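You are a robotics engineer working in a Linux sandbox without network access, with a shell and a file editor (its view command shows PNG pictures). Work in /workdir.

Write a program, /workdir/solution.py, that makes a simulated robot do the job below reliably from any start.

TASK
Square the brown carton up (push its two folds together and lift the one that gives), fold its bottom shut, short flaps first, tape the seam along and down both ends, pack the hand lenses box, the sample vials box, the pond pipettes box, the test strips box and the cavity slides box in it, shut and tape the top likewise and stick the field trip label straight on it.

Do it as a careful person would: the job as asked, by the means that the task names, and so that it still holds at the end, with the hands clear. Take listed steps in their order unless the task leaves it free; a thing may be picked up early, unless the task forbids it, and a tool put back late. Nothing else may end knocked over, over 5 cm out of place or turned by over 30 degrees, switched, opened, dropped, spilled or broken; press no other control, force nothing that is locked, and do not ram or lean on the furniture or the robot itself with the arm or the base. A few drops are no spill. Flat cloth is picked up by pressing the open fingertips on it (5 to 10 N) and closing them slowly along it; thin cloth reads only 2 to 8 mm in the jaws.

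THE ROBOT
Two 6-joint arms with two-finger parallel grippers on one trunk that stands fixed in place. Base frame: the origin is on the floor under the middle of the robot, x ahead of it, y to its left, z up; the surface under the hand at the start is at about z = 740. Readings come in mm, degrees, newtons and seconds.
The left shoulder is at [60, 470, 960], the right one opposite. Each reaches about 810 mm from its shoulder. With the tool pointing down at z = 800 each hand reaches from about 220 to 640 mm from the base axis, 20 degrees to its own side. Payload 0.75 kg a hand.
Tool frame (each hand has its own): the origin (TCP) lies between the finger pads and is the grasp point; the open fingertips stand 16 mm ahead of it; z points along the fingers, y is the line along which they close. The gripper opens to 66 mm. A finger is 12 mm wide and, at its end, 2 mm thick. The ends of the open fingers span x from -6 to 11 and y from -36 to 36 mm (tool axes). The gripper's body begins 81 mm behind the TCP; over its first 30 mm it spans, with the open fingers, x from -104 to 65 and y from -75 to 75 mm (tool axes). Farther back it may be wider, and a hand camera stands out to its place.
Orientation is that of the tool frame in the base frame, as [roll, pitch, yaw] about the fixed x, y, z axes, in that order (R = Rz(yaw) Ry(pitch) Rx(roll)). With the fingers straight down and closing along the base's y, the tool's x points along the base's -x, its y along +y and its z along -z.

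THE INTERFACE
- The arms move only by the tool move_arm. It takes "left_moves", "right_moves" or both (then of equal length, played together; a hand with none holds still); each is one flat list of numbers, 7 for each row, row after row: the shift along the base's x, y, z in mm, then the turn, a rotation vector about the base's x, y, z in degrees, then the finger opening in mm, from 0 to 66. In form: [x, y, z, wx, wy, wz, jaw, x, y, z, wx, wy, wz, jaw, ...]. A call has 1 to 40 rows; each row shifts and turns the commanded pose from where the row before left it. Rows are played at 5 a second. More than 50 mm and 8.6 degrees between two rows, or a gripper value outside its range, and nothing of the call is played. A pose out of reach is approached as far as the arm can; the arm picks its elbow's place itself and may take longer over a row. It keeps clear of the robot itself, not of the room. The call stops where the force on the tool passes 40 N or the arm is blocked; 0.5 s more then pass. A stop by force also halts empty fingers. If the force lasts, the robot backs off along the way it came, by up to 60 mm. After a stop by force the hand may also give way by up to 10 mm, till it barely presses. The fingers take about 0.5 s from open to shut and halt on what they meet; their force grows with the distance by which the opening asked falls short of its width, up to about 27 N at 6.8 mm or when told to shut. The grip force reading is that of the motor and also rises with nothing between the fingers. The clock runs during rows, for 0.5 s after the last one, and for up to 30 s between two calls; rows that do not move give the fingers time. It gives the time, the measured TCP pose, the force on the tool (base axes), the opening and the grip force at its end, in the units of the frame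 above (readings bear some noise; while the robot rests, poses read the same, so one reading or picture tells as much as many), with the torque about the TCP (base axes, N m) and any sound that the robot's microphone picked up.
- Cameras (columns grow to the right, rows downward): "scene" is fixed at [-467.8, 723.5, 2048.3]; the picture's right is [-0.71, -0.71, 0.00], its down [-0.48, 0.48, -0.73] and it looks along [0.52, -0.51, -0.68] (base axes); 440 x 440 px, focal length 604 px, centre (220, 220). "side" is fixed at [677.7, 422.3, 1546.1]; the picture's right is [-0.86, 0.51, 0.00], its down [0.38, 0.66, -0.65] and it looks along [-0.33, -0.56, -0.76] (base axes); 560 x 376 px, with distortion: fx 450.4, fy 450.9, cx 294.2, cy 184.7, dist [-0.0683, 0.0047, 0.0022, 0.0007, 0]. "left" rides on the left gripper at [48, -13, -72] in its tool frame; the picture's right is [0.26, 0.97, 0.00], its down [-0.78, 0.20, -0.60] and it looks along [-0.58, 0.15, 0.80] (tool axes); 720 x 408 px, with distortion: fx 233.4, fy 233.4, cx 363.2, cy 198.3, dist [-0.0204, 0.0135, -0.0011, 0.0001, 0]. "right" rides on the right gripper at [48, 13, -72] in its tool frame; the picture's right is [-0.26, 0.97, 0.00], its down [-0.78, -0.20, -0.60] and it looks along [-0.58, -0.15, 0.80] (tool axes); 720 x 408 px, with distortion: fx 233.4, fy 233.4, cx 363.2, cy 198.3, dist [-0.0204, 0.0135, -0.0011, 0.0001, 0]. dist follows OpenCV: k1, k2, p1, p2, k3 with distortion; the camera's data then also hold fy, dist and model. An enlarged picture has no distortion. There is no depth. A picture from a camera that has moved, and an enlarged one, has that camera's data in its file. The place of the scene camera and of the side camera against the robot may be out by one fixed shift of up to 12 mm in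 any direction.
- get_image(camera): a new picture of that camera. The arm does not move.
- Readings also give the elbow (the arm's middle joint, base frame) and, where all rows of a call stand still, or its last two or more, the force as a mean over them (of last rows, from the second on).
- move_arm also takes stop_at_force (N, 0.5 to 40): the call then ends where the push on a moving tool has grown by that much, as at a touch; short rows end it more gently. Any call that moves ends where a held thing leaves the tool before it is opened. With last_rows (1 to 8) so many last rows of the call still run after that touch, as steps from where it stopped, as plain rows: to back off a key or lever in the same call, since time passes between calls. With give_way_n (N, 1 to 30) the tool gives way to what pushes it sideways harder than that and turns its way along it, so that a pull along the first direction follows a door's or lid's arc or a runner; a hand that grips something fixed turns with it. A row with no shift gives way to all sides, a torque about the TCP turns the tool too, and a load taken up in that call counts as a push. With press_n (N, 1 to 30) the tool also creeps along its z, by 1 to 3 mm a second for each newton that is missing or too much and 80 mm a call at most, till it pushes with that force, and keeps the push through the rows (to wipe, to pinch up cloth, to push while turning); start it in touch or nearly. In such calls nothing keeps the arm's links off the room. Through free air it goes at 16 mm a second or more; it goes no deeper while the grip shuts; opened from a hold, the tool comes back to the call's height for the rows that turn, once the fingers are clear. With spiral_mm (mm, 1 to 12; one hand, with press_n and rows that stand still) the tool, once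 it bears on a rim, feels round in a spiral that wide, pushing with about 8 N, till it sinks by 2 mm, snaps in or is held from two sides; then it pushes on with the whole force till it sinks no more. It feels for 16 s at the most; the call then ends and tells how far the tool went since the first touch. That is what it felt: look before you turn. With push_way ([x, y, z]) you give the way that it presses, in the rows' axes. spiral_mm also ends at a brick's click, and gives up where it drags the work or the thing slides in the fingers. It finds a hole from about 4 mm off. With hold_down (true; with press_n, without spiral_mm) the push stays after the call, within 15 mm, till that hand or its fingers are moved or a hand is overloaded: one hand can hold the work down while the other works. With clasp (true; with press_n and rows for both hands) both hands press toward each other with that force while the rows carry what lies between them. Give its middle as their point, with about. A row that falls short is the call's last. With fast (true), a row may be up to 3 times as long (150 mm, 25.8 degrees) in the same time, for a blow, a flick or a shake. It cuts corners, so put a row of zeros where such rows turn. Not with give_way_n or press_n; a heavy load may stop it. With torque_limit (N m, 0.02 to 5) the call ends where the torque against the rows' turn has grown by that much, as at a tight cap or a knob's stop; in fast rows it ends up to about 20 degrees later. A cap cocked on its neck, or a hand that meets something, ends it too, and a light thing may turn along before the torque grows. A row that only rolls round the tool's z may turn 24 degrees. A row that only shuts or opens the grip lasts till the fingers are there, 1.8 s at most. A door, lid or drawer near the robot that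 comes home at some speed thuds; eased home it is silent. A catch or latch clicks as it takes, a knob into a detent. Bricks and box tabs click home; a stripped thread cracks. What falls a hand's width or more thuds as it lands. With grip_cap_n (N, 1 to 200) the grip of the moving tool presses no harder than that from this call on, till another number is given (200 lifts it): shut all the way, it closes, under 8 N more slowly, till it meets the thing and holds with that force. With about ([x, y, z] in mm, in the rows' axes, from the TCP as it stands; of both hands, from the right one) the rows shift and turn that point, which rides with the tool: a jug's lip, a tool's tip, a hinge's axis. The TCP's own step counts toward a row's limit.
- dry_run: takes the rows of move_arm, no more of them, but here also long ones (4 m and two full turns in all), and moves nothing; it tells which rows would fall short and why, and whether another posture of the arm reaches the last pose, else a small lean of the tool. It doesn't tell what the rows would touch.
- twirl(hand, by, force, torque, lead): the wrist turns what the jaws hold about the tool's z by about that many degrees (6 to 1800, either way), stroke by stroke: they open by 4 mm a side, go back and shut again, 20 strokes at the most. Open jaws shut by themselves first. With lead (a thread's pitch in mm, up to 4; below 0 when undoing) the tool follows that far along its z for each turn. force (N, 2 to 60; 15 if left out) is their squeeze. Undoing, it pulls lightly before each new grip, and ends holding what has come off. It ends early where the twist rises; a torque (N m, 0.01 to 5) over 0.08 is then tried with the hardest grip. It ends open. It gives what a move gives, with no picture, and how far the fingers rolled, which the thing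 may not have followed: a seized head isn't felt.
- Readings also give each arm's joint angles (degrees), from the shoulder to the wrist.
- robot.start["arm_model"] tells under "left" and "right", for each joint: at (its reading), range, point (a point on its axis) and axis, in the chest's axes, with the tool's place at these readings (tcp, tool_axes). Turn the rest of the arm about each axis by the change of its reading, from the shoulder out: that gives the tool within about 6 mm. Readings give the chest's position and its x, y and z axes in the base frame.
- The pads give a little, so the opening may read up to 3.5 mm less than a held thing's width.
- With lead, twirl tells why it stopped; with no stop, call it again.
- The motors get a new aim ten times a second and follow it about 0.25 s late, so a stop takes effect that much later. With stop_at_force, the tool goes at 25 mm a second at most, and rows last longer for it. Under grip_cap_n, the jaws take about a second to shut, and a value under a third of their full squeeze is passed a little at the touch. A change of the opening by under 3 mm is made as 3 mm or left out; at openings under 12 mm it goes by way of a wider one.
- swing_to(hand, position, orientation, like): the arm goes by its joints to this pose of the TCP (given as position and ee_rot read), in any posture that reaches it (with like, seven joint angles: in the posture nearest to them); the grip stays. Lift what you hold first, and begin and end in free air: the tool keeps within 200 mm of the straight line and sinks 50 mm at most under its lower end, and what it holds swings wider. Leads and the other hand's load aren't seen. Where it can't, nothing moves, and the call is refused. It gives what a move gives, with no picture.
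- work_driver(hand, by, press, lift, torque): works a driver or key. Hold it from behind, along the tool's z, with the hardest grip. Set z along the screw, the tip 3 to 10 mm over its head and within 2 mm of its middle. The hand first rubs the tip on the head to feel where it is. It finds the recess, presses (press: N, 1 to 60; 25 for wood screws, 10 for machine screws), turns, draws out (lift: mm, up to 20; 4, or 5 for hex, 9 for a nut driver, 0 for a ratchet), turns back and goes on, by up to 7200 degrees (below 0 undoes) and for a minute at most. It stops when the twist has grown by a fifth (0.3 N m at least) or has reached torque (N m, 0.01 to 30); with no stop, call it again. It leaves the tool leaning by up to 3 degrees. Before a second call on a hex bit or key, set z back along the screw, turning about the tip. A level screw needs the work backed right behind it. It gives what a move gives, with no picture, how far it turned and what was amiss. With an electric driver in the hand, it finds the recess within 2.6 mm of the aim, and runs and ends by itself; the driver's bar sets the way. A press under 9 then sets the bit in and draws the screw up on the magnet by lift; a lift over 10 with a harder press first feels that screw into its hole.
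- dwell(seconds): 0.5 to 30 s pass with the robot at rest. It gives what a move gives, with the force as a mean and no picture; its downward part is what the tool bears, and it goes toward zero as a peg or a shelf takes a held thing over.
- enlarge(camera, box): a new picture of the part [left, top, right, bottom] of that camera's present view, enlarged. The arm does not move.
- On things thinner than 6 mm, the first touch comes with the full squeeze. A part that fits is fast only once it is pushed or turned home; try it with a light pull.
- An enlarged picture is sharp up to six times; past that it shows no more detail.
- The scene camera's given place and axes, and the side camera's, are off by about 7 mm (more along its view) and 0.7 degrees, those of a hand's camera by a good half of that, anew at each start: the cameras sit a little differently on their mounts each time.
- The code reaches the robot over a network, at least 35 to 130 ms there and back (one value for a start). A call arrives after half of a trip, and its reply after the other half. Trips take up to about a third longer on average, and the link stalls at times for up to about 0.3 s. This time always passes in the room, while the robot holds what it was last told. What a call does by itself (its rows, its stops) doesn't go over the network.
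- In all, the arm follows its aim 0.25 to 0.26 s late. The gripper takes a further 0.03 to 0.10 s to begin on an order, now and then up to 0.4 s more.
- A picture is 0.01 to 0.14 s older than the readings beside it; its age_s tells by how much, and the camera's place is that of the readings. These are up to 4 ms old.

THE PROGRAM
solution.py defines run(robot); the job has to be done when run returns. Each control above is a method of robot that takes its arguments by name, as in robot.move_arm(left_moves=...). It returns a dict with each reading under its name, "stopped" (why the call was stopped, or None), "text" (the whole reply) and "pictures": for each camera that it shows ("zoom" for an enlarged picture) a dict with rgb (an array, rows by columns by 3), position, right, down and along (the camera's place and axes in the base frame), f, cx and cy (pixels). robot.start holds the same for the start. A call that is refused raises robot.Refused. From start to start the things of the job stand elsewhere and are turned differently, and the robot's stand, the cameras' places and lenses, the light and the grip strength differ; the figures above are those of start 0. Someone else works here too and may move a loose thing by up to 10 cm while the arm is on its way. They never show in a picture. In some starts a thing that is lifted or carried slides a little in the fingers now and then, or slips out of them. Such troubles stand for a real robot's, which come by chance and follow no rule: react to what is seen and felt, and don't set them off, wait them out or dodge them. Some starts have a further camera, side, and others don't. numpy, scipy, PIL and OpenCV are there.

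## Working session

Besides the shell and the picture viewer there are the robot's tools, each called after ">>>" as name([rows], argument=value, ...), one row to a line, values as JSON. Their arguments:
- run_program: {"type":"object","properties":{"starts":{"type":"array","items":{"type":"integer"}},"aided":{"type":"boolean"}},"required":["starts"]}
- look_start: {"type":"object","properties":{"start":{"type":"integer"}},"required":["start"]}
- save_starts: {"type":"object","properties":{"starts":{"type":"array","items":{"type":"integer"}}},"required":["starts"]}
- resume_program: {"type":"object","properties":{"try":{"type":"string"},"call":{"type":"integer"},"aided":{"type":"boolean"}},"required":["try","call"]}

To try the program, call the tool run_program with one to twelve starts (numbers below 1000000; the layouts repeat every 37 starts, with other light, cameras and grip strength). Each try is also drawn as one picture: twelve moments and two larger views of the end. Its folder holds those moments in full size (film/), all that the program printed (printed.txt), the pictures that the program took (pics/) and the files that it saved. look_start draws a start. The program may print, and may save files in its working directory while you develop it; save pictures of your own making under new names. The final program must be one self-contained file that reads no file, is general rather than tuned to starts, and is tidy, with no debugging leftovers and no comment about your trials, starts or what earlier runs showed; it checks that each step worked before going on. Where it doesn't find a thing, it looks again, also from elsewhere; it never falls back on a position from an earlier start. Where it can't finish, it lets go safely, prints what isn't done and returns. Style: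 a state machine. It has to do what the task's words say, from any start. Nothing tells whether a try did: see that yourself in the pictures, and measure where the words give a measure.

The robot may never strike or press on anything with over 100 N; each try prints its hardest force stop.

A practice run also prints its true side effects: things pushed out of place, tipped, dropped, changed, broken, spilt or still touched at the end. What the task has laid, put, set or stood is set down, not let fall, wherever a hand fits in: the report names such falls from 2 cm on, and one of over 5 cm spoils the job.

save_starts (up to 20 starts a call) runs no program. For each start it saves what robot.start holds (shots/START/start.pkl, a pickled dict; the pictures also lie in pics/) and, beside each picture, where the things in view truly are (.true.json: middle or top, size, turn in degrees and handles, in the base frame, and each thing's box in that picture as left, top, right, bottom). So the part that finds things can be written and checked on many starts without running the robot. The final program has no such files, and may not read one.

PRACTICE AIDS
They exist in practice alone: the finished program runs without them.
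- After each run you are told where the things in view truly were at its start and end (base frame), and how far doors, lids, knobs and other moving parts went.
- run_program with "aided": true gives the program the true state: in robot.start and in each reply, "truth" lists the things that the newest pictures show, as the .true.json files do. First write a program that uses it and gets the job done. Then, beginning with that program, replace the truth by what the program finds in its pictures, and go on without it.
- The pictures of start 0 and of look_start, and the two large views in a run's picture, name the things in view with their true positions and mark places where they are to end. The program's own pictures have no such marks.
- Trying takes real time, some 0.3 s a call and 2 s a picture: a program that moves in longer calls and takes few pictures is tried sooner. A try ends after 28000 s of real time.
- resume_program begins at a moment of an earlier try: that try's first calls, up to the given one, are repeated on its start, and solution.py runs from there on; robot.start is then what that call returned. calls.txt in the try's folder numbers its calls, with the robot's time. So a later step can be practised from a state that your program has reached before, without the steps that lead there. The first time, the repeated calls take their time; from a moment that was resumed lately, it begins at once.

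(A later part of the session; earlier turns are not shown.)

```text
Not done: pack the cavity slides box, fold the top shut, tape the top, stick the label on straight, put the tape gun back

start 555704: the program ran to its end; ended at 1200 s after 806 calls; force stops 0; side effects: none; picture: runs/175_start555704/film.png
truly, at the start (base frame, mm): brown carton middle [360.0, -58.0, 743.0], turned -65.0 degrees; hand lenses box middle [466.0, 359.0, 756.0], turned -63.0 degrees; brown carton inside top [324.0, -74.0, 815.0], turned -65.0 degrees; sample vials box middle [312.0, 255.0, 757.0], turned -9.0 degrees; pond pipettes box middle [403.0, 153.0, 754.0], turned 16.0 degrees; test strips box middle [482.0, 235.0, 753.0], turned -13.0 degrees; cavity slides box middle [661.0, 203.0, 751.0], turned -179.0 degrees; field trip label middle [651.0, 80.0, 815.0], turned -100.0 degrees; brown carton left bottom flap middle [275.0, -58.0, 750.0], turned to 0.0 degrees (shut 90.0, open 0.0); brown carton left wall middle [345.0, -26.0, 750.0], turned to 2.0 degrees (shut 90.0, open 0.0); brown carton front bottom flap middle [286.0, -92.0, 743.0], turned to 0.0 degrees (shut 90.0, open 0.0); brown carton left top flap middle [415.0, 6.0, 750.0], turned to 0.0 degrees (shut 90.0, open 0.0); brown carton front top flap middle [434.0, -24.0, 743.0], turned to 0.0 degrees (shut 90.0, open 0.0); brown carton back bottom flap middle [344.0, -219.0, 752.0], turned to 0.0 degrees (shut 90.0, open 0.0); brown carton back wall middle [418.0, -185.0, 752.0], turned to 178.0 degrees (shut 90.0, open 0.0); brown carton back top flap middle [492.0, -151.0, 752.0], turned to 0.0 degrees (shut 90.0, open 0.0)
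truly, at the end (base frame, mm): brown carton middle [434.0, -145.0, 789.0], turned -92.0 degrees; hand lenses box middle [361.0, -105.0, 765.0], turned 178.0 degrees; brown carton inside top [363.0, -142.0, 749.0], turned -92.0 degrees; sample vials box middle [359.0, -174.0, 765.0], turned 178.0 degrees; pond pipettes box middle [353.0, -143.0, 795.0], turned 177.0 degrees; test strips box middle [345.0, -90.0, 794.0], turned 178.0 degrees; cavity slides box middle [340.0, -195.0, 794.0], turned 177.0 degrees; field trip label middle [398.0, -147.0, 837.0], turned 176.0 degrees; red tape gun middle [426.0, -415.0, 769.0], turned 11.0 degrees; brown carton right top flap middle [358.0, -217.0, 831.0], turned to 89.9 degrees (shut 90.0, open 0.0); brown carton right wall middle [358.0, -252.0, 789.0], turned to 87.2 degrees (shut 90.0, open 0.0); brown carton back top flap middle [326.0, -147.0, 834.0], turned to 90.2 degrees (shut 90.0, open 0.0); brown carton front top flap middle [399.0, -144.0, 834.0], turned to 90.3 degrees (shut 90.0, open 0.0)
truly, parts that move: brown carton left bottom flap turns from 90 (shut) to 0 (open) degrees: 0 at the start, 0 to 105 on the way, 89.7 at the end; brown carton left wall turns from 90 (shut) to 0 (open) degrees: 2 at the start, 2 to 135 on the way, 87.2 at the end; brown carton front bottom flap turns from 90 (shut) to 0 (open) degrees: 0 at the start, -3.3 to 90.3 on the way, 90 at the end; brown carton left top flap turns from 90 (shut) to 0 (open) degrees: 0 at the start, -58.1 to 109 on the way, 89.9 at the end; brown carton front top flap turns from 90 (shut) to 0 (open) degrees: 0 at the start, -95 to 90.3 on the way, 90.3 at the end; brown carton back bottom flap turns from 90 (shut) to 0 (open) degrees: 0 at the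 start, -6.2 to 90.2 on the way, 90 at the end; brown carton back wall turns from 90 (shut) to 0 (open) degrees: 178 at the start, 45 to 178 on the way, 92.8 at the end; brown carton back top flap turns from 90 (shut) to 0 (open) degrees: 0 at the start, -60.2 to 90.3 on the way, 90.2 at the end
The job is done.

start 629816: the program ran to its end; ended at 1196 s after 842 calls; force stops 0; side effects: none; picture: runs/175_start629816/film.png
truly, at the start (base frame, mm): brown carton middle [264.0, -189.0, 743.0], turned -91.0 degrees; hand lenses box middle [535.0, -9.0, 756.0], turned 53.0 degrees; brown carton inside top [224.0, -188.0, 815.0], turned -91.0 degrees; sample vials box middle [540.0, 93.0, 757.0], turned -178.0 degrees; pond pipettes box middle [365.0, 236.0, 754.0], turned -177.0 degrees; test strips box middle [292.0, 42.0, 753.0], turned -160.0 degrees; cavity slides box middle [390.0, 66.0, 751.0], turned 79.0 degrees; field trip label middle [581.0, -153.0, 815.0], turned -95.0 degrees; brown carton back top flap middle [343.0, -330.0, 752.0], turned to 0.0 degrees (shut 90.0, open 0.0); brown carton front top flap middle [345.0, -190.0, 743.0], turned to 0.0 degrees (shut 90.0, open 0.0); brown carton back wall middle [262.0, -329.0, 752.0], turned to 178.0 degrees (shut 90.0, open 0.0); brown carton left top flap middle [342.0, -154.0, 750.0], turned to 0.0 degrees (shut 90.0, open 0.0); brown carton left wall middle [264.0, -154.0, 750.0], turned to 2.0 degrees (shut 90.0, open 0.0); brown carton back bottom flap middle [181.0, -328.0, 752.0], turned to 0.0 degrees (shut 90.0, open 0.0); brown carton front bottom flap middle [182.0, -188.0, 743.0], turned to 0.0 degrees (shut 90.0, open 0.0); brown carton left bottom flap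 middle [187.0, -153.0, 750.0], turned to 0.0 degrees (shut 90.0, open 0.0)
truly, at the end (base frame, mm): brown carton middle [444.0, -159.0, 789.0], turned -95.0 degrees; hand lenses box middle [374.0, -116.0, 764.0], turned 175.0 degrees; brown carton inside top [372.0, -152.0, 749.0], turned -95.0 degrees; sample vials box middle [369.0, -186.0, 765.0], turned 174.0 degrees; pond pipettes box middle [368.0, -152.0, 796.0], turned 172.0 degrees; field trip label middle [405.0, -157.0, 837.0], turned -5.0 degrees; red tape gun middle [438.0, -606.0, 769.0], turned 5.0 degrees; brown carton right top flap middle [365.0, -225.0, 831.0], turned to 90.0 degrees (shut 90.0, open 0.0); brown carton right wall middle [363.0, -261.0, 789.0], turned to 88.1 degrees (shut 90.0, open 0.0); brown carton back top flap middle [336.0, -153.0, 834.0], turned to 90.2 degrees (shut 90.0, open 0.0); brown carton front top flap middle [408.0, -156.0, 834.0], turned to 90.3 degrees (shut 90.0, open 0.0); brown carton back wall middle [300.0, -150.0, 789.0], turned to 91.9 degrees (shut 90.0, open 0.0)
truly, parts that move: brown carton back top flap turns from 90 (shut) to 0 (open) degrees: 0 at the start, -74.2 to 90.3 on the way, 90.2 at the end; brown carton front top flap turns from 90 (shut) to 0 (open) degrees: 0 at the start, -102 to 90.4 on the way, 90.3 at the end; brown carton back wall turns from 90 (shut) to 0 (open) degrees: 178 at the start, 45 to 178 on the way, 91.9 at the end; brown carton left top flap turns from 90 (shut) to 0 (open) degrees: 0 at the start, -57.9 to 109.1 on the way, 90 at the end; brown carton left wall turns from 90 (shut) to 0 (open) degrees: 2 at the start, 2 to 135 on the way, 88.1 at the end; brown carton back bottom flap turns from 90 (shut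) to 0 (open) degrees: 0 at the start, -8.7 to 90.4 on the way, 90 at the end; brown carton front bottom flap turns from 90 (shut) to 0 (open) degrees: 0 at the start, -4.1 to 90.3 on the way, 90 at the end; brown carton left bottom flap turns from 90 (shut) to 0 (open) degrees: 0 at the start, 0 to 104.6 on the way, 89.7 at the end
The job is done.

start 703933: the program ran to its end; ended at 1160 s after 812 calls; force stops 0; side effects: none; picture: runs/175_start703933/film.png
truly, at the start (base frame, mm): brown carton middle [390.0, -133.0, 743.0], turned -90.0 degrees; hand lenses box middle [283.0, 62.0, 756.0], turned -134.0 degrees; brown carton inside top [350.0, -133.0, 815.0], turned -90.0 degrees; sample vials box middle [438.0, 75.0, 757.0], turned 179.0 degrees; pond pipettes box middle [421.0, 240.0, 754.0], turned -88.0 degrees; test strips box middle [286.0, 250.0, 753.0], turned -109.0 degrees; cavity slides box middle [590.0, 115.0, 751.0], turned 120.0 degrees; field trip label middle [598.0, -108.0, 815.0], turned -90.0 degrees; brown carton left bottom flap middle [313.0, -98.0, 750.0], turned to 0.0 degrees (shut 90.0, open 0.0); brown carton front bottom flap middle [309.0, -133.0, 743.0], turned to 0.0 degrees (shut 90.0, open 0.0); brown carton left wall middle [390.0, -98.0, 750.0], turned to 2.0 degrees (shut 90.0, open 0.0); brown carton back bottom flap middle [309.0, -273.0, 752.0], turned to 0.0 degrees (shut 90.0, open 0.0); brown carton back wall middle [390.0, -273.0, 752.0], turned to 178.0 degrees (shut 90.0, open 0.0); brown carton left top flap middle [467.0, -98.0, 750.0], turned to 0.0 degrees (shut 90.0, open 0.0); brown carton front top flap middle [471.0, -133.0, 743.0], turned to 0.0 degrees (shut 90.0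, open 0.0); brown carton right bottom flap middle [313.0, -308.0, 746.0], turned to -0.0 degrees (shut 90.0, open 0.0)
truly, at the end (base frame, mm): brown carton middle [446.0, -154.0, 789.0], turned -93.0 degrees; hand lenses box middle [371.0, -117.0, 764.0], turned 177.0 degrees; brown carton inside top [374.0, -150.0, 749.0], turned -93.0 degrees; sample vials box middle [374.0, -189.0, 765.0], turned 178.0 degrees; pond pipettes box middle [369.0, -153.0, 796.0], turned 175.0 degrees; test strips box middle [362.0, -104.0, 794.0], turned 178.0 degrees; cavity slides box middle [354.0, -206.0, 794.0], turned 177.0 degrees; field trip label middle [407.0, -153.0, 837.0], turned -3.0 degrees; brown carton right top flap middle [369.0, -225.0, 831.0], turned to 90.0 degrees (shut 90.0, open 0.0); brown carton back top flap middle [338.0, -155.0, 834.0], turned to 90.2 degrees (shut 90.0, open 0.0); brown carton right wall middle [368.0, -260.0, 789.0], turned to 87.2 degrees (shut 90.0, open 0.0); brown carton back wall middle [302.0, -153.0, 789.0], turned to 92.8 degrees (shut 90.0, open 0.0); brown carton front top flap middle [410.0, -152.0, 834.0], turned to 90.3 degrees (shut 90.0, open 0.0); brown carton left top flap middle [379.0, -83.0, 831.0], turned to 90.0 degrees (shut 90.0, open 0.0); brown carton back bottom flap middle [338.0, -155.0, 743.0], turned to 90.0 degrees (shut 90.0, open 0.0); brown carton front bottom flap middle [410.0, -152.0, 743.0], turned to 90.0 degrees (shut 90.0, open 0.0)
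truly, parts that move: brown carton left bottom flap turns from 90 (shut) to 0 (open) degrees: 0 at the start, 0 to 104.5 on the way, 89.7 at the end; brown carton front bottom flap turns from 90 (shut) to 0 (open) degrees: 0 at the start, -4.4 to 90.4 on the way, 90 at the end; brown carton left wall turns from 90 (shut) to 0 (open) degrees: 2 at the start, 2 to 135 on the way, 87.2 at the end; brown carton back bottom flap turns from 90 (shut) to 0 (open) degrees: 0 at the start, -10.2 to 90.3 on the way, 90 at the end; brown carton back wall turns from 90 (shut) to 0 (open) degrees: 178 at the start, 45 to 178 on the way, 92.8 at the end; brown carton left top flap turns from 90 (shut) to 0 (open) degrees: 0 at the start, -58.8 to 108.5 on the way, 90 at the end; brown carton front top flap turns from 90 (shut) to 0 (open) degrees: 0 at the start, -102.1 to 90.3 on the way, 90.3 at the end; brown carton right bottom flap turns from 90 (shut) to 0 (open) degrees: -0 at the start, -0 to 110.3 on the way, 89.7 at the end
The job is done.

start 778046: the program ran to its end; ended at 1167 s after 835 calls; force stops 0; side effects: none; picture: runs/175_start778046/film.png
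truly, at the start (base frame, mm): brown carton middle [386.0, -222.0, 743.0], turned -90.0 degrees; hand lenses box middle [260.0, 22.0, 756.0], turned 110.0 degrees; brown carton inside top [347.0, -222.0, 815.0], turned -90.0 degrees; sample vials box middle [495.0, 161.0, 757.0], turned -101.0 degrees; pond pipettes box middle [245.0, 262.0, 754.0], turned 32.0 degrees; test strips box middle [484.0, 49.0, 753.0], turned 128.0 degrees; cavity slides box middle [401.0, 137.0, 751.0], turned 87.0 degrees; field trip label middle [594.0, -43.0, 815.0], turned -94.0 degrees; brown carton left wall middle [386.0, -187.0, 750.0], turned to 2.0 degrees (shut 90.0, open 0.0); brown carton left bottom flap middle [309.0, -187.0, 750.0], turned to 0.0 degrees (shut 90.0, open 0.0); brown carton front bottom flap middle [305.0, -222.0, 743.0], turned to 0.0 degrees (shut 90.0, open 0.0); brown carton left top flap middle [463.0, -187.0, 750.0], turned to 0.0 degrees (shut 90.0, open 0.0); brown carton front top flap middle [468.0, -222.0, 743.0], turned to 0.0 degrees (shut 90.0, open 0.0); brown carton back wall middle [387.0, -362.0, 752.0], turned to 178.0 degrees (shut 90.0, open 0.0); brown carton back bottom flap middle [305.0, -362.0, 752.0], turned to 0.0 degrees (shut 90.0, open 0.0); brown carton back top flap middle [468.0, -362.0, 752.0], turned to 0.0 degrees (shut 90.0, open 0.0)
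truly, at the end (base frame, mm): brown carton middle [431.0, -152.0, 789.0], turned -92.0 degrees; hand lenses box middle [364.0, -110.0, 765.0], turned 177.0 degrees; brown carton inside top [360.0, -150.0, 749.0], turned -92.0 degrees; sample vials box middle [358.0, -178.0, 765.0], turned 178.0 degrees; pond pipettes box middle [356.0, -146.0, 794.0], turned -1.0 degrees; test strips box middle [347.0, -98.0, 794.0], turned 177.0 degrees; cavity slides box middle [343.0, -194.0, 794.0], turned 176.0 degrees; field trip label middle [391.0, -154.0, 837.0], turned -2.0 degrees; brown carton right top flap middle [356.0, -223.0, 831.0], turned to 89.8 degrees (shut 90.0, open 0.0); brown carton back top flap middle [323.0, -153.0, 834.0], turned to 90.1 degrees (shut 90.0, open 0.0); brown carton right wall middle [356.0, -259.0, 789.0], turned to 88.2 degrees (shut 90.0, open 0.0); brown carton back wall middle [288.0, -152.0, 789.0], turned to 91.8 degrees (shut 90.0, open 0.0); brown carton front top flap middle [396.0, -151.0, 835.0], turned to 90.0 degrees (shut 90.0, open 0.0); brown carton left top flap middle [363.0, -81.0, 831.0], turned to 89.8 degrees (shut 90.0, open 0.0); brown carton back bottom flap middle [323.0, -153.0, 743.0], turned to 90.0 degrees (shut 90.0, open 0.0); brown carton front bottom flap middle [396.0, -151.0, 743.0], turned to 90.0 degrees (shut 90.0, open 0.0)
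truly, parts that move: brown carton left wall turns from 90 (shut) to 0 (open) degrees: 2 at the start, 2 to 135 on the way, 88.2 at the end; brown carton left bottom flap turns from 90 (shut) to 0 (open) degrees: 0 at the start, -0.7 to 107.9 on the way, 89.7 at the end; brown carton front bottom flap turns from 90 (shut) to 0 (open) degrees: 0 at the start, -2.7 to 90.4 on the way, 90 at the end; brown carton left top flap turns from 90 (shut) to 0 (open) degrees: 0 at the start, -54.1 to 109.3 on the way, 89.8 at the end; brown carton front top flap turns from 90 (shut) to 0 (open) degrees: 0 at the start, -93.5 to 90 on the way, 90 at the end; brown carton back wall turns from 90 (shut) to 0 (open) degrees: 178 at the start, 45 to 178 on the way, 91.8 at the end; brown carton back bottom flap turns from 90 (shut) to 0 (open) degrees: 0 at the start, -10.1 to 90 on the way, 90 at the end; brown carton back top flap turns from 90 (shut) to 0 (open) degrees: 0 at the start, -60.1 to 90.3 on the way, 90.1 at the end
The job is done.

start 852158: the program ran to its end; ended at 1315 s after 937 calls; force stops 0; side effects: none; picture: runs/175_start852158/film.png
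truly, at the start (base frame, mm): brown carton middle [405.0, -237.0, 743.0], turned -108.0 degrees; hand lenses box middle [427.0, 16.0, 756.0], turned 73.0 degrees; brown carton inside top [367.0, -225.0, 815.0], turned -108.0 degrees; sample vials box middle [528.0, 55.0, 757.0], turned 52.0 degrees; pond pipettes box middle [455.0, 187.0, 754.0], turned -109.0 degrees; test strips box middle [348.0, -28.0, 753.0], turned 92.0 degrees; cavity slides box middle [264.0, 0.0, 751.0], turned 113.0 degrees; field trip label middle [679.0, -133.0, 815.0], turned -61.0 degrees; brown carton back top flap middle [440.0, -395.0, 752.0], turned to 0.0 degrees (shut 90.0, open 0.0); brown carton back wall middle [362.0, -370.0, 752.0], turned to 178.0 degrees (shut 90.0, open 0.0); brown carton right top flap middle [425.0, -427.0, 746.0], turned to -0.0 degrees (shut 90.0, open 0.0); brown carton right wall middle [352.0, -403.0, 746.0], turned to 2.0 degrees (shut 90.0, open 0.0); brown carton back bottom flap middle [285.0, -345.0, 752.0], turned to 0.0 degrees (shut 90.0, open 0.0); brown carton front top flap middle [482.0, -261.0, 743.0], turned to 0.0 degrees (shut 90.0, open 0.0); brown carton right bottom flap middle [278.0, -380.0, 746.0], turned to -0.0 degrees (shut 90.0, open 0.0); brown carton left top flap middle [489.0, -227.0, 750.0], turned to 0.0 degrees (shut 90.0, open 0.0)
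truly, at the end (base frame, mm): brown carton middle [438.0, -159.0, 789.0], turned -94.0 degrees; hand lenses box middle [372.0, -120.0, 764.0], turned 176.0 degrees; brown carton inside top [366.0, -154.0, 749.0], turned -94.0 degrees; pond pipettes box middle [365.0, -155.0, 796.0], turned 173.0 degrees; test strips box middle [357.0, -106.0, 794.0], turned -4.0 degrees; cavity slides box middle [349.0, -210.0, 794.0], turned 176.0 degrees; field trip label middle [399.0, -158.0, 837.0], turned -4.0 degrees; brown carton right top flap middle [359.0, -228.0, 831.0], turned to 90.0 degrees (shut 90.0, open 0.0); brown carton right wall middle [358.0, -264.0, 789.0], turned to 87.2 degrees (shut 90.0, open 0.0); red tape gun middle [497.0, -647.0, 769.0], turned 5.0 degrees; brown carton back top flap middle [330.0, -158.0, 834.0], turned to 90.2 degrees (shut 90.0, open 0.0); brown carton front top flap middle [402.0, -156.0, 834.0], turned to 90.3 degrees (shut 90.0, open 0.0); brown carton right bottom flap middle [359.0, -228.0, 747.0], turned to 89.7 degrees (shut 90.0, open 0.0); brown carton back wall middle [294.0, -155.0, 789.0], turned to 92.8 degrees (shut 90.0, open 0.0)
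truly, parts that move: brown carton back top flap turns from 90 (shut) to 0 (open) degrees: 0 at the start, -64.9 to 90.3 on the way, 90.2 at the end; brown carton back wall turns from 90 (shut) to 0 (open) degrees: 178 at the start, 45 to 178 on the way, 92.8 at the end; brown carton right top flap turns from 90 (shut) to 0 (open) degrees: -0 at the start, -78.8 to 110.5 on the way, 90 at the end; brown carton right wall turns from 90 (shut) to 0 (open) degrees: 2 at the start, 2 to 135 on the way, 87.2 at the end; brown carton back bottom flap turns from 90 (shut) to 0 (open) degrees: 0 at the start, -10.3 to 90.1 on the way, 90 at the end; brown carton front top flap turns from 90 (shut) to 0 (open) degrees: 0 at the start, -98.8 to 90.4 on the way, 90.3 at the end; brown carton right bottom flap turns from 90 (shut) to 0 (open) degrees: -0 at the start, -0 to 110.3 on the way, 89.7 at the end; brown carton left top flap turns from 90 (shut) to 0 (open) degrees: 0 at the start, -59.2 to 108.8 on the way, 90 at the end
fetch_gun: a move fell short: stopped in row 12 (right hand): the held thing left the tool; the commanded pose is now the measured one
The job is done.

start 926271: the program ran to its end; ended at 1231 s after 804 calls; force stops 0; side effects: none; picture: runs/175_start926271/film.png
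truly, at the start (base frame, mm): brown carton middle [389.0, -190.0, 743.0], turned -106.0 degrees; hand lenses box middle [329.0, 5.0, 756.0], turned -76.0 degrees; brown carton inside top [351.0, -179.0, 815.0], turned -106.0 degrees; sample vials box middle [505.0, 170.0, 757.0], turned -164.0 degrees; pond pipettes box middle [325.0, 234.0, 754.0], turned 23.0 degrees; test strips box middle [246.0, 144.0, 753.0], turned 14.0 degrees; cavity slides box middle [538.0, 14.0, 751.0], turned -99.0 degrees; field trip label middle [600.0, -123.0, 815.0], turned -90.0 degrees; brown carton left wall middle [399.0, -156.0, 750.0], turned to 2.0 degrees (shut 90.0, open 0.0); brown carton left bottom flap middle [324.0, -134.0, 750.0], turned to 0.0 degrees (shut 90.0, open 0.0); brown carton front bottom flap middle [311.0, -167.0, 743.0], turned to 0.0 degrees (shut 90.0, open 0.0); brown carton left top flap middle [473.0, -177.0, 750.0], turned to 0.0 degrees (shut 90.0, open 0.0); brown carton front top flap middle [467.0, -212.0, 743.0], turned to 0.0 degrees (shut 90.0, open 0.0); brown carton back wall middle [350.0, -324.0, 752.0], turned to 178.0 degrees (shut 90.0, open 0.0); brown carton back bottom flap middle [272.0, -301.0, 752.0], turned to 0.0 degrees (shut 90.0, open 0.0); brown carton back top flap middle [428.0, -347.0, 752.0], turned to 0.0 degrees (shut 90.0, open 0.0)
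truly, at the end (base frame, mm): brown carton middle [444.0, -156.0, 789.0], turned -94.0 degrees; hand lenses box middle [380.0, -111.0, 765.0], turned 176.0 degrees; brown carton inside top [372.0, -150.0, 749.0], turned -94.0 degrees; sample vials box middle [372.0, -190.0, 765.0], turned 176.0 degrees; pond pipettes box middle [370.0, -152.0, 792.0], turned 176.0 degrees; test strips box middle [365.0, -100.0, 794.0], turned 175.0 degrees; cavity slides box middle [354.0, -210.0, 794.0], turned 175.0 degrees; field trip label middle [404.0, -158.0, 836.0], turned -4.0 degrees; red tape gun middle [427.0, -617.0, 769.0], turned 0.0 degrees; brown carton right top flap middle [366.0, -225.0, 831.0], turned to 89.9 degrees (shut 90.0, open 0.0); brown carton right wall middle [364.0, -260.0, 789.0], turned to 87.3 degrees (shut 90.0, open 0.0); brown carton back top flap middle [336.0, -154.0, 834.0], turned to 90.2 degrees (shut 90.0, open 0.0); brown carton front top flap middle [408.0, -153.0, 834.0], turned to 90.2 degrees (shut 90.0, open 0.0); brown carton back wall middle [300.0, -152.0, 789.0], turned to 92.7 degrees (shut 90.0, open 0.0)
truly, parts that move: brown carton left wall turns from 90 (shut) to 0 (open) degrees: 2 at the start, 2 to 135 on the way, 87.3 at the end; brown carton left bottom flap turns from 90 (shut) to 0 (open) degrees: 0 at the start, -1.3 to 105.2 on the way, 89.7 at the end; brown carton front bottom flap turns from 90 (shut) to 0 (open) degrees: 0 at the start, -2.4 to 90.4 on the way, 90 at the end; brown carton left top flap turns from 90 (shut) to 0 (open) degrees: 0 at the start, -60.2 to 109.2 on the way, 89.9 at the end; brown carton front top flap turns from 90 (shut) to 0 (open) degrees: 0 at the start, -101.1 to 90.3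 on the way, 90.2 at the end; brown carton back wall turns from 90 (shut) to 0 (open) degrees: 178 at the start, 45 to 178 on the way, 92.7 at the end; brown carton back bottom flap turns from 90 (shut) to 0 (open) degrees: 0 at the start, -8.8 to 90 on the way, 90 at the end; brown carton back top flap turns from 90 (shut) to 0 (open) degrees: 0 at the start, -71.3 to 90.3 on the way, 90.2 at the end
The job is done.
```

```bash
cd /workdir && ls runs | tail -15 && cat runs/175_start481592/printed.txt && sed -n 50,110p src/job.py && sed -n 600,680p src/job.py
```

```text
172_start929143
173_start348310
174_start466638
175_start185166
175_start259265
175_start333387
175_start407484
175_start466638
175_start481592
175_start555704
175_start629816
175_start703933
175_start778046
175_start852158
175_start926271
clear_site: the pond pipettes box is not in the jaws
pack_boxes: the cavity slides box does not show in the carton
take_stock: the cavity slides box is not to be seen
take_stock: the cavity slides box is not to be seen
take_stock: the cavity slides box is not to be seen
take_stock: the cavity slides box is not to be seen
take_stock: the cavity slides box is not to be seen
take_stock: the cavity slides box is not to be seen
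Not done: pack the cavity slides box, fold the top shut, tape the top, stick the label on straight, put the tape gun back
                with contextlib.suppress(Trouble):
                    self.park(hand)
        self.rig.adrift.update(HANDS)
        self.park(*HANDS)

    def give_up(self):
        self.let_go()

    def take_stock(self):
        """Looks how things stand and picks the state to go on with."""
        self.let_go()
        if self.edge is None:
            return "survey"
        guesses = [self.carton.but(stance=stance) for stance in self.stances]
        guesses += [guess.opened(angle) for guess in guesses if guess.stance == "lying" for angle in (2.0, 35.0, 82.0)]
        doubts = dict(flaps=0.0) if "tape the top" in self.done else dict(opening=25.0, flaps=25.0)
        self.find_carton(*guesses, size=560, **doubts)
        middle = self.carton.pose[:3, 3]
        for hand in sorted(set(HANDS) - self.busy):
            any(self.look_out(hand, T) for T in lookouts(hand, middle))
        self.eyes.glance(middle, 560)
        self.carton = self.eyes.carton(self.carton, **doubts) or self.carton
        if self.stances[:2] == ["upright", "bottom up"] and self.carton.stance == "upright":
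            unturned = self.carton.but(stance="bottom up")
            self.carton = self.carton if "the seam" in self.eyes.bare_places(unturned) else unturned
        self.park(*HANDS)
        self.stances, flaps, end = [self.carton.stance], self.carton.upper, self.carton.end
        for name in list(self.boxes):
            self.find_box(name)
        if self.touched in self.boxes:
            self.inspect_box(self.touched)
            self.park(*HANDS)
        self.touched = None
        if self.label_plan:
            return "lay_label"
        if self.gun_place is not None:
            return "recover_gun"
        if self.carton.stance == "lying":
            return "clear_site"
        if self.misplaced():
            return "bring_back"
        if self.unchecked_tape:
            return "check_tape"
        if f"tape the {end}" in self.done:
            if end == "bottom":
                return "turn_upright"
            return "fetch_label" if self.stuck is None else "check_label"
        if end == "top" and self.boxes:
            return "splay_flaps"
        if f"fold the {end} shut" in self.done or min(flaps["near"], flaps["far"]) > 35:
            return "hold_flaps"
        if flaps["near"] > 25:
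            return "fold_near_flap"
        return "brace_carton" if end == "bottom" else "fold_short_flaps"

    def misplaced(self):
        """Whether the carton stands too far from its site; after several failed steps, less will do."""
        carton, stage = self.carton, len(self.done)
        distance, turn = gap(carton.pose, carton.but(**self.site(carton.stance)).pose)
        slack = 1.0 if sum(count for (_, at), count in self.tries.items() if at == stage) < 3 else 0.45
        shutting = f"tape the {carton.end}" not in self.done and not (carton.end == "top" and self.boxes)
                grab, held, place = plan
                self.park(OTHER[hand])
                if self.take_box(hand, name, grab, held):
                    self.set_box(hand, place)
                    self.find_box(name, flat=True)
                    if goals is places:
                        return
            elif near_will_do and self.remoteness(name) <= FARTHEST_BOX:
                return
            elif not self.pull_box(name):
                break
        raise Trouble(f"no hand gets at the {name} box")

    def clear(self, zone, but=None):
        """Moves the boxes that lie in a zone to free places."""
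        for name in self.nearest_first():
            if name != but and clearance(apply(self.boxes[name], skin(-BOXES[name] / 2, BOXES[name] / 2)), zone) < 0:
                self.shift_box(name, self.free_places(name))

    def relay_places(self, name):
        """Places between the left hand's side and the carton where the right hand can take a box squarely, even if it
        is set down a little off. Other boxes are moved away from there."""
        size = BOXES[name]
        middle = vec(max(self.edge + 42, 270), 70, TABLE + size[2] / 2)
        self.clear([block(pose(None, middle), (-58, -70, -30), (58, 70, 30))], but=name)
        shifts = (0, 0, 0), (0, -10, 0), (0, 10, 0), (-10, 0, 0), (-10, -10, 0), (0, -20, 0), (-10, -20, 0)
        spots = [pose(rot(Z, yaw), middle + shift) for yaw in (85, 110, 60, 135, 35) for shift in shifts]
        square = [grab for grab, _ in itertools.islice(box_grips(size, upright=True), 2)]
        for slack in (5, 2.5, 0):
            sure = [T for T in spots if any(all(self.has_room("right", name, shifted(T, slack * way) @ grab, 3)
                                                for way in (X, Y, -X, -Y)) for grab in square)]
            if len(sure) > 3:
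                break
        log("   relay", slack, len(sure))  # dev
        return [T @ pose(rot(Z, turn)) for T in sure for turn in (0, 180)]

    def pack_boxes(self):
        """Packs one box, which the right hand takes upright; the left hand brings it over if need be."""
        name = next((name for name in BOXES if name in self.boxes), None)
        if name is None:
            self.park(*HANDS)
            return "fold_short_flaps"
        places = [packed(self.carton.rim, name) @ pose(rot(Z, turn)) for turn in (0, 180)]
        if not self.plan_carry("right", name, self.boxes[name], places, packing=True):
            relay = self.relay_places(name)
            if not relay and self.tries["bring_back", len(self.done)] < 3:
                return "bring_back"
            if relay:
                self.shift_box(name, relay)
        plan = self.plan_carry("right", name, self.boxes[name], places, packing=True)
        if not plan:
            raise Trouble(f"the right hand cannot take the {name} box")
        grab, held, place = plan
        self.park("left")
        if not self.take_box("right", name, grab, held):
            return "pack_boxes"
        place = inverse(self.carton.rim) @ place
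        self.set_box("right", self.confirm_carton() @ place, 125.0)
        self.measure_carton()
        if not self.eyes.box_shows(name, self.boxes[name]):
            raise Trouble(f"the {name} box does not show in the carton")
        del self.boxes[name]
        self.done.add(f"pack the {name} box")
        peek(self)  # dev
        return "pack_boxes"

    # Shutting the upper end

    def fold_short_flaps(self):
        """Folds both short flaps in, and leaves the right fingers standing between their edges to hold them."""
        if self.misplaced():
            return "bring_back"
        rig, flaps = self.rig, self.carton.upper
        left, right = min(flaps["left"], SPLAYED) if self.carton.end == "top" else flaps["left"], flaps["right"]
        w, shares = np.interp(flaps["far"], [-45, 0], [33, 19]), np.linspace(0, 1, 10)

        def arcs(B):
            return ([on_left_flap(B, a, force=np.interp(a - left, [0, 20], [0, 5])) for a in left + shares * (93 - left)],
                    [on_right_flap(B, a, w, force=np.interp(a - right, [0, 20], [0, 4.5])) for a in right + shares * (93 - right)])

        B = self.carton.rim
```

```bash
cd /workdir && grep -n "def " src/eyes.py src/worker.py && tail -40 src/eyes.py && ls runs/175_start481592 && ls runs/175_start481592/pics | tail -60
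```

```text
src/eyes.py:7:def round_about(point, reach=150):
src/eyes.py:14:    def __init__(self, rig):
src/eyes.py:18:    def look(self, camera, point=None, size=0.0):
src/eyes.py:34:    def glance(self, point, size, keep=False):
src/eyes.py:39:    def calibrate_hands(self):
src/eyes.py:49:    def calibrate_fixed(self, parts, points):
src/eyes.py:59:            def error(numbers):
src/eyes.py:62:            def shape(numbers):
src/eyes.py:70:    def mat(self, carton):
src/eyes.py:78:    def first_good(self, fits, hits, share, doubt):
src/eyes.py:86:    def carton(self, guess, anywhere=False, opening=4.0, flaps=8.0, share=0.55, doubt=1.6):
src/eyes.py:91:        def refined(fit):
src/eyes.py:95:        def fits():
src/eyes.py:105:    def box(self, name, guess, hiding, flat=False):
src/eyes.py:107:        def fits():
src/eyes.py:119:    def level_thing(self, kind, guess):
src/eyes.py:123:        def fits():
src/eyes.py:131:    def fallen_gun(self, hiding):
src/eyes.py:135:    def gun_in_hand(self, guess, unsure=False):
src/eyes.py:141:        def best(cameras):
src/eyes.py:153:    def box_in_hand(self, hand, name, held):
src/eyes.py:160:    def label_in_hand(self, hand, pinch):
src/eyes.py:167:    def label_at(self, L):
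src/eyes.py:172:    def bare_places(self, carton):
src/eyes.py:180:        def contrast(points):
src/eyes.py:188:    def box_shows(self, name, T):
src/worker.py:11:    def __init__(self, rig, eyes):
src/worker.py:16:    def box_blocks(self, *left_out):
src/worker.py:19:    def things(self, *left_out):
src/worker.py:34:    def clear_of_body(self, hand, T):
src/worker.py:39:    def go(self, hand, joints, jaw=None, without=()):
src/worker.py:47:    def begin(self, hand, poses, jaw=None, without=()):
src/worker.py:54:    def park(self, *hands):
src/worker.py:61:    def look_out(self, hand, T):
src/worker.py:73:    def look_round(self, hand, point, size, count):
src/worker.py:78:    def find(self, name, finder, point, size, fresh=True):
src/worker.py:96:    def find_carton(self, *guesses, size=480, **doubts):
src/worker.py:97:        def finder():
src/worker.py:103:    def measure_carton(self, guess=None, **doubts):
src/worker.py:113:    def confirm_carton(self, **doubts):
src/worker.py:120:    def find_box(self, name, fresh=True, flat=False):
src/worker.py:126:    def inspect_box(self, name):
src/worker.py:133:    def find_level(self, kind, guess, fresh=True):
src/worker.py:137:    def leave(self, hand):
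src/worker.py:144:    def draw_back(self, hand):
        """The tool's pose in the frame of the box that it holds, with what the box has slid."""
        view = self.look(hand)
        self.seen = [view]
        fit = self.first_good([fit_box_in_hand(self.seen, name, view.tool @ inverse(held))], 15, 0.65, 4.0)
        return fit and shifted(held, -fit.numbers[1:])

    def label_in_hand(self, hand, pinch):
        """The tool's pose in the frame of the label that it holds."""
        tool = self.rig.arms[hand].pose
        fit = self.first_good([fit_label_in_hand([view for view in self.seen if view.hand != hand], tool @ inverse(pinch))],
                              25, 0.24, 3.0)
        return fit and inverse(fit.pose) @ tool

    def label_at(self, L):
        """The label, if it lies flat near L."""
        fit = self.first_good([fit_level(self.seen, LABEL_LOOKS, L, (12, 12, 8, 1.0))], 35, 0.27, 2.0)
        return fit and fit.pose

    def bare_places(self, carton):
        """Which parts of the seam show no tape."""
        B, end, top = carton.rim, LONG / 2 + CARD + 0.5, CARD / 2 + 0.5
        solid = [block(B, (1.5 - end, -SHORT / 2 - 3, -WALL), (end - 1.5, SHORT / 2 + 3, top - 1))]
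        steps = np.linspace(-1, 1, 5)[:, None]
        stretches = [("the seam", vec(u, 0, top) + 8 * steps * X) for u in range(-90, 91, 10)]
        stretches += [(f"the {hand} wall", vec(SIDE[hand] * end, 0, z) + 2 * steps * Z) for hand in HANDS for z in range(-12, -37, -4)]

        def contrast(points):
            return (max(band_shows(view, points, B[:3, 1], solid) for view in self.seen)
                    or max(band_shows(view, points, B[:3, 1], solid, [side]) for view in self.seen for side in (-1, 1)))

        shown = [contrast(apply(B, points)) for _, points in stretches]
        log("   tape", *[round(100 * v) for v in shown])  # dev
        return sorted({name for (name, _), share in zip(stretches, shown) if share < 0.06})

    def box_shows(self, name, T):
        """Whether the top of a box is seen at T."""
        top = [(x, y, 1) for x in np.linspace(-0.8, 0.8, 9) for y in (-0.3, 0.1, 0.5, 0.8)]
        shares = [cover([view], name, apply(T, BOXES[name] / 2 * top)) for view in self.seen]
        log("   shows", name, *[np.sum(share * weight) / max(weight.sum(), 6) for share, weight in shares])  # dev
        return any(np.sum(share * weight) > 0.4 * max(weight.sum(), 6) for share, weight in shares)
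calls.txt
film
film.png
pics
printed.txt
solution.py
956_right.json
956_right.png
957_zoom.json
957_zoom.png
958_zoom.json
958_zoom.png
960_left.json
960_left.png
961_right.json
961_right.png
962_zoom.json
962_zoom.png
963_zoom.json
963_zoom.png
969_left.json
969_left.png
970_zoom.json
970_zoom.png
971_zoom.json
971_zoom.png
974_left.json
974_left.png
975_right.json
975_right.png
976_zoom.json
976_zoom.png
977_zoom.json
977_zoom.png
980_zoom.json
980_zoom.png
981_zoom.json
981_zoom.png
983_right.json
983_right.png
984_zoom.json
984_zoom.png
985_zoom.json
985_zoom.png
987_left.json
987_left.png
988_right.json
988_right.png
989_zoom.json
989_zoom.png
990_zoom.json
990_zoom.png
992_left.json
992_left.png
993_right.json
993_right.png
994_zoom.json
994_zoom.png
995_zoom.json
995_zoom.png
997_left.json
997_left.png
998_right.json
998_right.png
999_zoom.json
999_zoom.png
```

```bash
cd /workdir && sed -n 1,150p src/worker.py && sed -n 1,50p src/job.py && sed -n 76,120p src/eyes.py
```

```text
OTHER = dict(zip(HANDS, HANDS[::-1]))
FEEDER = (-62, -27, -80), (62, 96, 1)
ROUND_FEEDER = [((-68, -36, -80), (68, 96, 6)), ((-36, -55, -4), (36, 0, 4))]


class Worker:
    """Knows where the things are, looks for them, and moves the arms among them."""

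    def __init__(self, rig, eyes):
        self.rig, self.eyes = rig, eyes
        self.carton, self.boxes, self.gun, self.label, self.edge = None, {}, None, None, None
        self.load, self.exits, self.busy = {}, {}, set()

    def box_blocks(self, *left_out):
        return [block(T, -BOXES[name] / 2, BOXES[name] / 2) for name, T in self.boxes.items() if name not in left_out]

    def things(self, *left_out):
        """The fixed and the loose things as obstacles."""
        blocks = FIXTURES + self.box_blocks(*left_out)
        if self.carton and "carton" not in left_out:
            blocks += self.carton.blocks()
            if self.carton.end == "top" and self.boxes:
                blocks += self.carton.folded(left=SPLAYED).blocks()
        if self.gun is not None and "gun" not in left_out:
            blocks += [block(self.gun, *part) for part in GUN_PARTS]
        if self.label is not None:
            blocks.append(block(self.label, *FEEDER))
            if "label" not in left_out:
                blocks += [block(self.label, *part) for part in ROUND_FEEDER]
        return blocks

    def clear_of_body(self, hand, T):
        """Whether the robot, which goes by its motors' readings, takes a hand at this pose to be clear of its body."""
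        q = best_posture(hand, [T])[0]
        return q is not None and clearance(apply(forward(hand, self.rig.arms[hand].command(q))[0], HAND_SKIN), FIXTURES) > 2

    def go(self, hand, joints, jaw=None, without=()):
        arm, other = self.rig.arms[hand], self.rig.arms[OTHER[hand]]
        blocks = self.things(*without) + arm_blocks(other.hand, other.joints, other.width)
        on_tool = np.vstack([hand_skin(max(arm.width, jaw or 0)), self.load.get(hand, np.zeros((0, 3)))])
        way = find_way(hand, arm.goal_joints, joints, on_tool, blocks)
        arm.jaw = arm.jaw if jaw is None else float(jaw)
        self.rig.sweep({hand: way})

    def begin(self, hand, poses, jaw=None, without=()):
        """Brings a hand through free air to the first of these poses, in a posture that serves for all of them."""
        joints, spare = best_posture(hand, poses)
        if spare < -2:
            raise Trouble(f"the {hand} arm cannot reach {poses[0][:3, 3].round()}")
        self.go(hand, joints, jaw, without)

    def park(self, *hands):
        for hand in hands:
            if np.abs(self.rig.arms[hand].goal_joints - PARKED[hand]).max() > 3:
                self.go(hand, PARKED[hand])
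            if hand in self.rig.adrift:
                self.rig.renew(hand)

    def look_out(self, hand, T):
        """Brings a hand to a pose that keeps well clear of everything, if it does."""
        joints, spare = best_posture(hand, [T])
        other = self.rig.arms[OTHER[hand]]
        blocks = self.things() + arm_blocks(other.hand, other.joints, other.width)
        if spare < 3 or clearance(arm_skin(hand, joints, hand_skin(OPEN)), blocks) < 40:
            return False
        with contextlib.suppress(Trouble):
            self.go(hand, joints, OPEN)
            return True
        return False

    def look_round(self, hand, point, size, count):
        """Adds pictures of a ball from so many sides to those last seen."""
        for _ in itertools.islice((T for T in lookouts(hand, point) if self.look_out(hand, T)), count):
            self.eyes.glance(point, size, keep=True)

    def find(self, name, finder, point, size, fresh=True):
        """What a finder makes of pictures from here or, failing that, from elsewhere."""
        if fresh:
            self.eyes.glance(point, size)
        found = finder()
        nearer = sorted(set(HANDS) - self.busy, key=lambda hand: np.linalg.norm(point - SHOULDER[hand]))
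        outlooks = [(hand, T, point) for pair in zip(*(lookouts(hand, point) for hand in nearer)) for hand, T in zip(nearer, pair)]
        outlooks += [(hand, T, at) for hand in nearer for y in (150, 480) for at in [vec(420, SIDE[hand] * y, TABLE)]
                     for T in itertools.islice(lookouts(hand, at), 0, None, 3)]
        for hand, T, at in outlooks:
            if found is None and self.look_out(hand, T):
                log("   lookout", name, hand)  # dev
                self.eyes.glance(at, size + 300, keep=True)
                found = finder()
        if found is None:
            raise Trouble(f"the {name} is not to be seen")
        return found

    def find_carton(self, *guesses, size=480, **doubts):
        def finder():
            return next(filter(None, (self.eyes.carton(guess, **doubts) for guess in guesses)), None)

        self.carton = guesses[0]
        self.carton = self.find("carton", finder, self.carton.pose[:3, 3], size)

    def measure_carton(self, guess=None, **doubts):
        """Measures the carton as well as can be while the hands stay where they are; gives its rim frame."""
        guess = guess or self.carton
        self.eyes.glance(guess.pose[:3, 3], 480)
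        found = self.eyes.carton(guess, doubt=5.0, **doubts)
        if not (found or self.eyes.carton(guess, share=0.3, doubt=20.0, **doubts)):
            raise Trouble("the carton does not show where it should")
        self.carton = found or guess
        return self.carton.rim

    def confirm_carton(self, **doubts):
        """Looks again before the hands touch the carton; gives its rim frame."""
        distance, turn = gap(self.carton.rim, self.measure_carton(**doubts))
        if distance > 14 or turn > 6:
            raise Trouble("the carton is not where it was")
        return self.carton.rim

    def find_box(self, name, fresh=True, flat=False):
        guess = self.boxes.get(name)
        hiding = self.carton.blocks() + self.box_blocks(name)
        point = vec(400, 150, TABLE) if guess is None else guess[:3, 3]
        self.boxes[name] = self.find(name + " box", lambda: self.eyes.box(name, guess, hiding, flat), point, 260, fresh)

    def inspect_box(self, name):
        """Looks at a box from several sides, which tells for sure whether it lies flat."""
        point = self.boxes[name][:3, 3]
        self.eyes.glance(point, 260)
        self.look_round("left" if point[1] > -60 else "right", point, 260, 3)
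        self.find_box(name, fresh=False)

    def find_level(self, kind, guess, fresh=True):
        point = np.append(np.mean(ANYWHERE[kind], axis=0), TABLE) if guess is None else guess[:3, 3]
        return self.find(kind, lambda: self.eyes.level_thing(kind, guess), point, {"gun": 400, "label": 200}[kind], fresh)

    def leave(self, hand):
        """Takes a hand out of the work by the way that was noted when it went in: jaw openings, each with its poses."""
        for jaw, poses in self.exits.pop(hand, ()):
            if jaw != self.rig.arms[hand].jaw:
                self.rig.grip(hand, jaw)
            self.rig.move(**{hand: poses}, step=10)

    def draw_back(self, hand):
        """Opens a hand a little and takes it away from the work: back along its fingers, unless they lie flat, and up."""
        arm = self.rig.arms[hand]
        with contextlib.suppress(Trouble):
            self.leave(hand)
        if arm.jaw < 10 and arm.width > 1:
            with contextlib.suppress(Trouble):


STEPS = ("square the carton up", "fold the bottom shut", "tape the bottom", *(f"pack the {name} box" for name in BOXES),
         "fold the top shut", "tape the top", "stick the label on straight", "put the tape gun back")
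MOST_TRIES = 6
FARTHEST_BOX = 610
FOLD_HEIGHTS = (3.5, 4.5), (3.0, 5.3), (3.5, 3.7)


class Job(Worker):
    """The states of the job; each returns the name of the next one."""

    def __init__(self, rig, eyes):
        super().__init__(rig, eyes)
        self.done, self.tries = set(), collections.Counter()
        self.stances, self.carried, self.touched = ["lying"], {}, None
        self.hang, self.trim, self.firmer, self.aside = None, np.zeros(3), 0, 0
        self.gun_place, self.gun_shift, self.unchecked_tape = None, np.zeros(3), False
        self.label_plan, self.stuck = None, None

    def run(self, state="survey"):
        while state:
            mark(self, state)  # dev
            try:
                state = getattr(self, state)()
            except (Trouble, ValueError, IndexError, ArithmeticError, cv2.error) as trouble:
                print(f"{state}: {trouble}")
                failed(self, state, trouble)  # dev
                self.tries[state, len(self.done)] += 1
                tired = self.tries[state, len(self.done)] >= MOST_TRIES
                state = None if state == "give_up" else "give_up" if tired else "take_stock"
        undone = [step for step in STEPS if step not in self.done]
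        print("Not done: " + ", ".join(undone) if undone else "The job is done.")

    # After a step that has not worked

    def let_go(self):
        """Puts back what the hands hold and takes them away from the work."""
        for hand in HANDS[::-1]:
            if self.label_plan and self.label_plan[0] == hand:
                continue
            if hand in self.carried:
                self.return_box(hand)
            elif hand == "right" and self.hang is not None:
                self.return_gun()
            else:
                self.draw_back(hand)
            self.busy.discard(hand)
            if hand == "right":
                with contextlib.suppress(Trouble):
        return fit and fit.pose

    def first_good(self, fits, hits, share, doubt):
        """The first of these fits that has met enough of its outline to be sure of its place."""
        for fit in fits:
            self.last = fit  # dev
            if fit.hits >= hits and fit.share >= share and fit.doubts[:3].max() <= doubt:
                return fit
        return None

    def carton(self, guess, anywhere=False, opening=4.0, flaps=8.0, share=0.55, doubt=1.6):
        """The carton near the guess; opening and flaps tell by how many degrees those may be out."""
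        flaps *= guess.stance != "lying"
        how = dict(opening=opening * (guess.opening > 10 or opening > 10), flaps=np.full(4, flaps))

        def refined(fit):
            other = likeliest_flaps(self.seen, fit.carton) if flaps > 20 else fit.carton
            return fit if other is fit.carton else max(fit, fit_carton(self.seen, other, **how), key=lambda fit: fit.score)

        def fits():
            if not anywhere:
                yield refined(fit_carton(self.seen, guess, **how))
            yaws = np.arange(-150, -29, 5) if anywhere else guess.yaw + np.arange(-40, 41, 5)
            region = ANYWHERE["carton"] if anywhere else round_about((guess.x, guess.y))
            yield refined(fit_carton(self.seen, search_carton(self.seen, guess, *region, yaws), 32.0, **how))

        fit = self.first_good(fits(), 40, share, doubt)
        return fit and fit.carton

    def box(self, name, guess, hiding, flat=False):
        """The pose of a box; with flat, it is expected to lie flat."""
        def fits():
            if guess is not None:
                yield fit_box(self.seen, name, guess, hiding, trust=3.0, proof=0.94 if flat else 0.72)
            taken = list(hiding)
            for region in ([] if guess is None else [round_about(guess[:2, 3])]) + [ANYWHERE["box"]] * 3:
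                T = search_box(self.seen, name, *region, taken)
                yield fit_box(self.seen, name, T, hiding)
                taken.append(block(T, -BOXES[name] / 2, BOXES[name] / 2))

        fit = self.first_good(fits(), 25, 0.55, 2.5)
        return fit and fit.pose

    def level_thing(self, kind, guess):
        """The gun or the label as it lies."""
```

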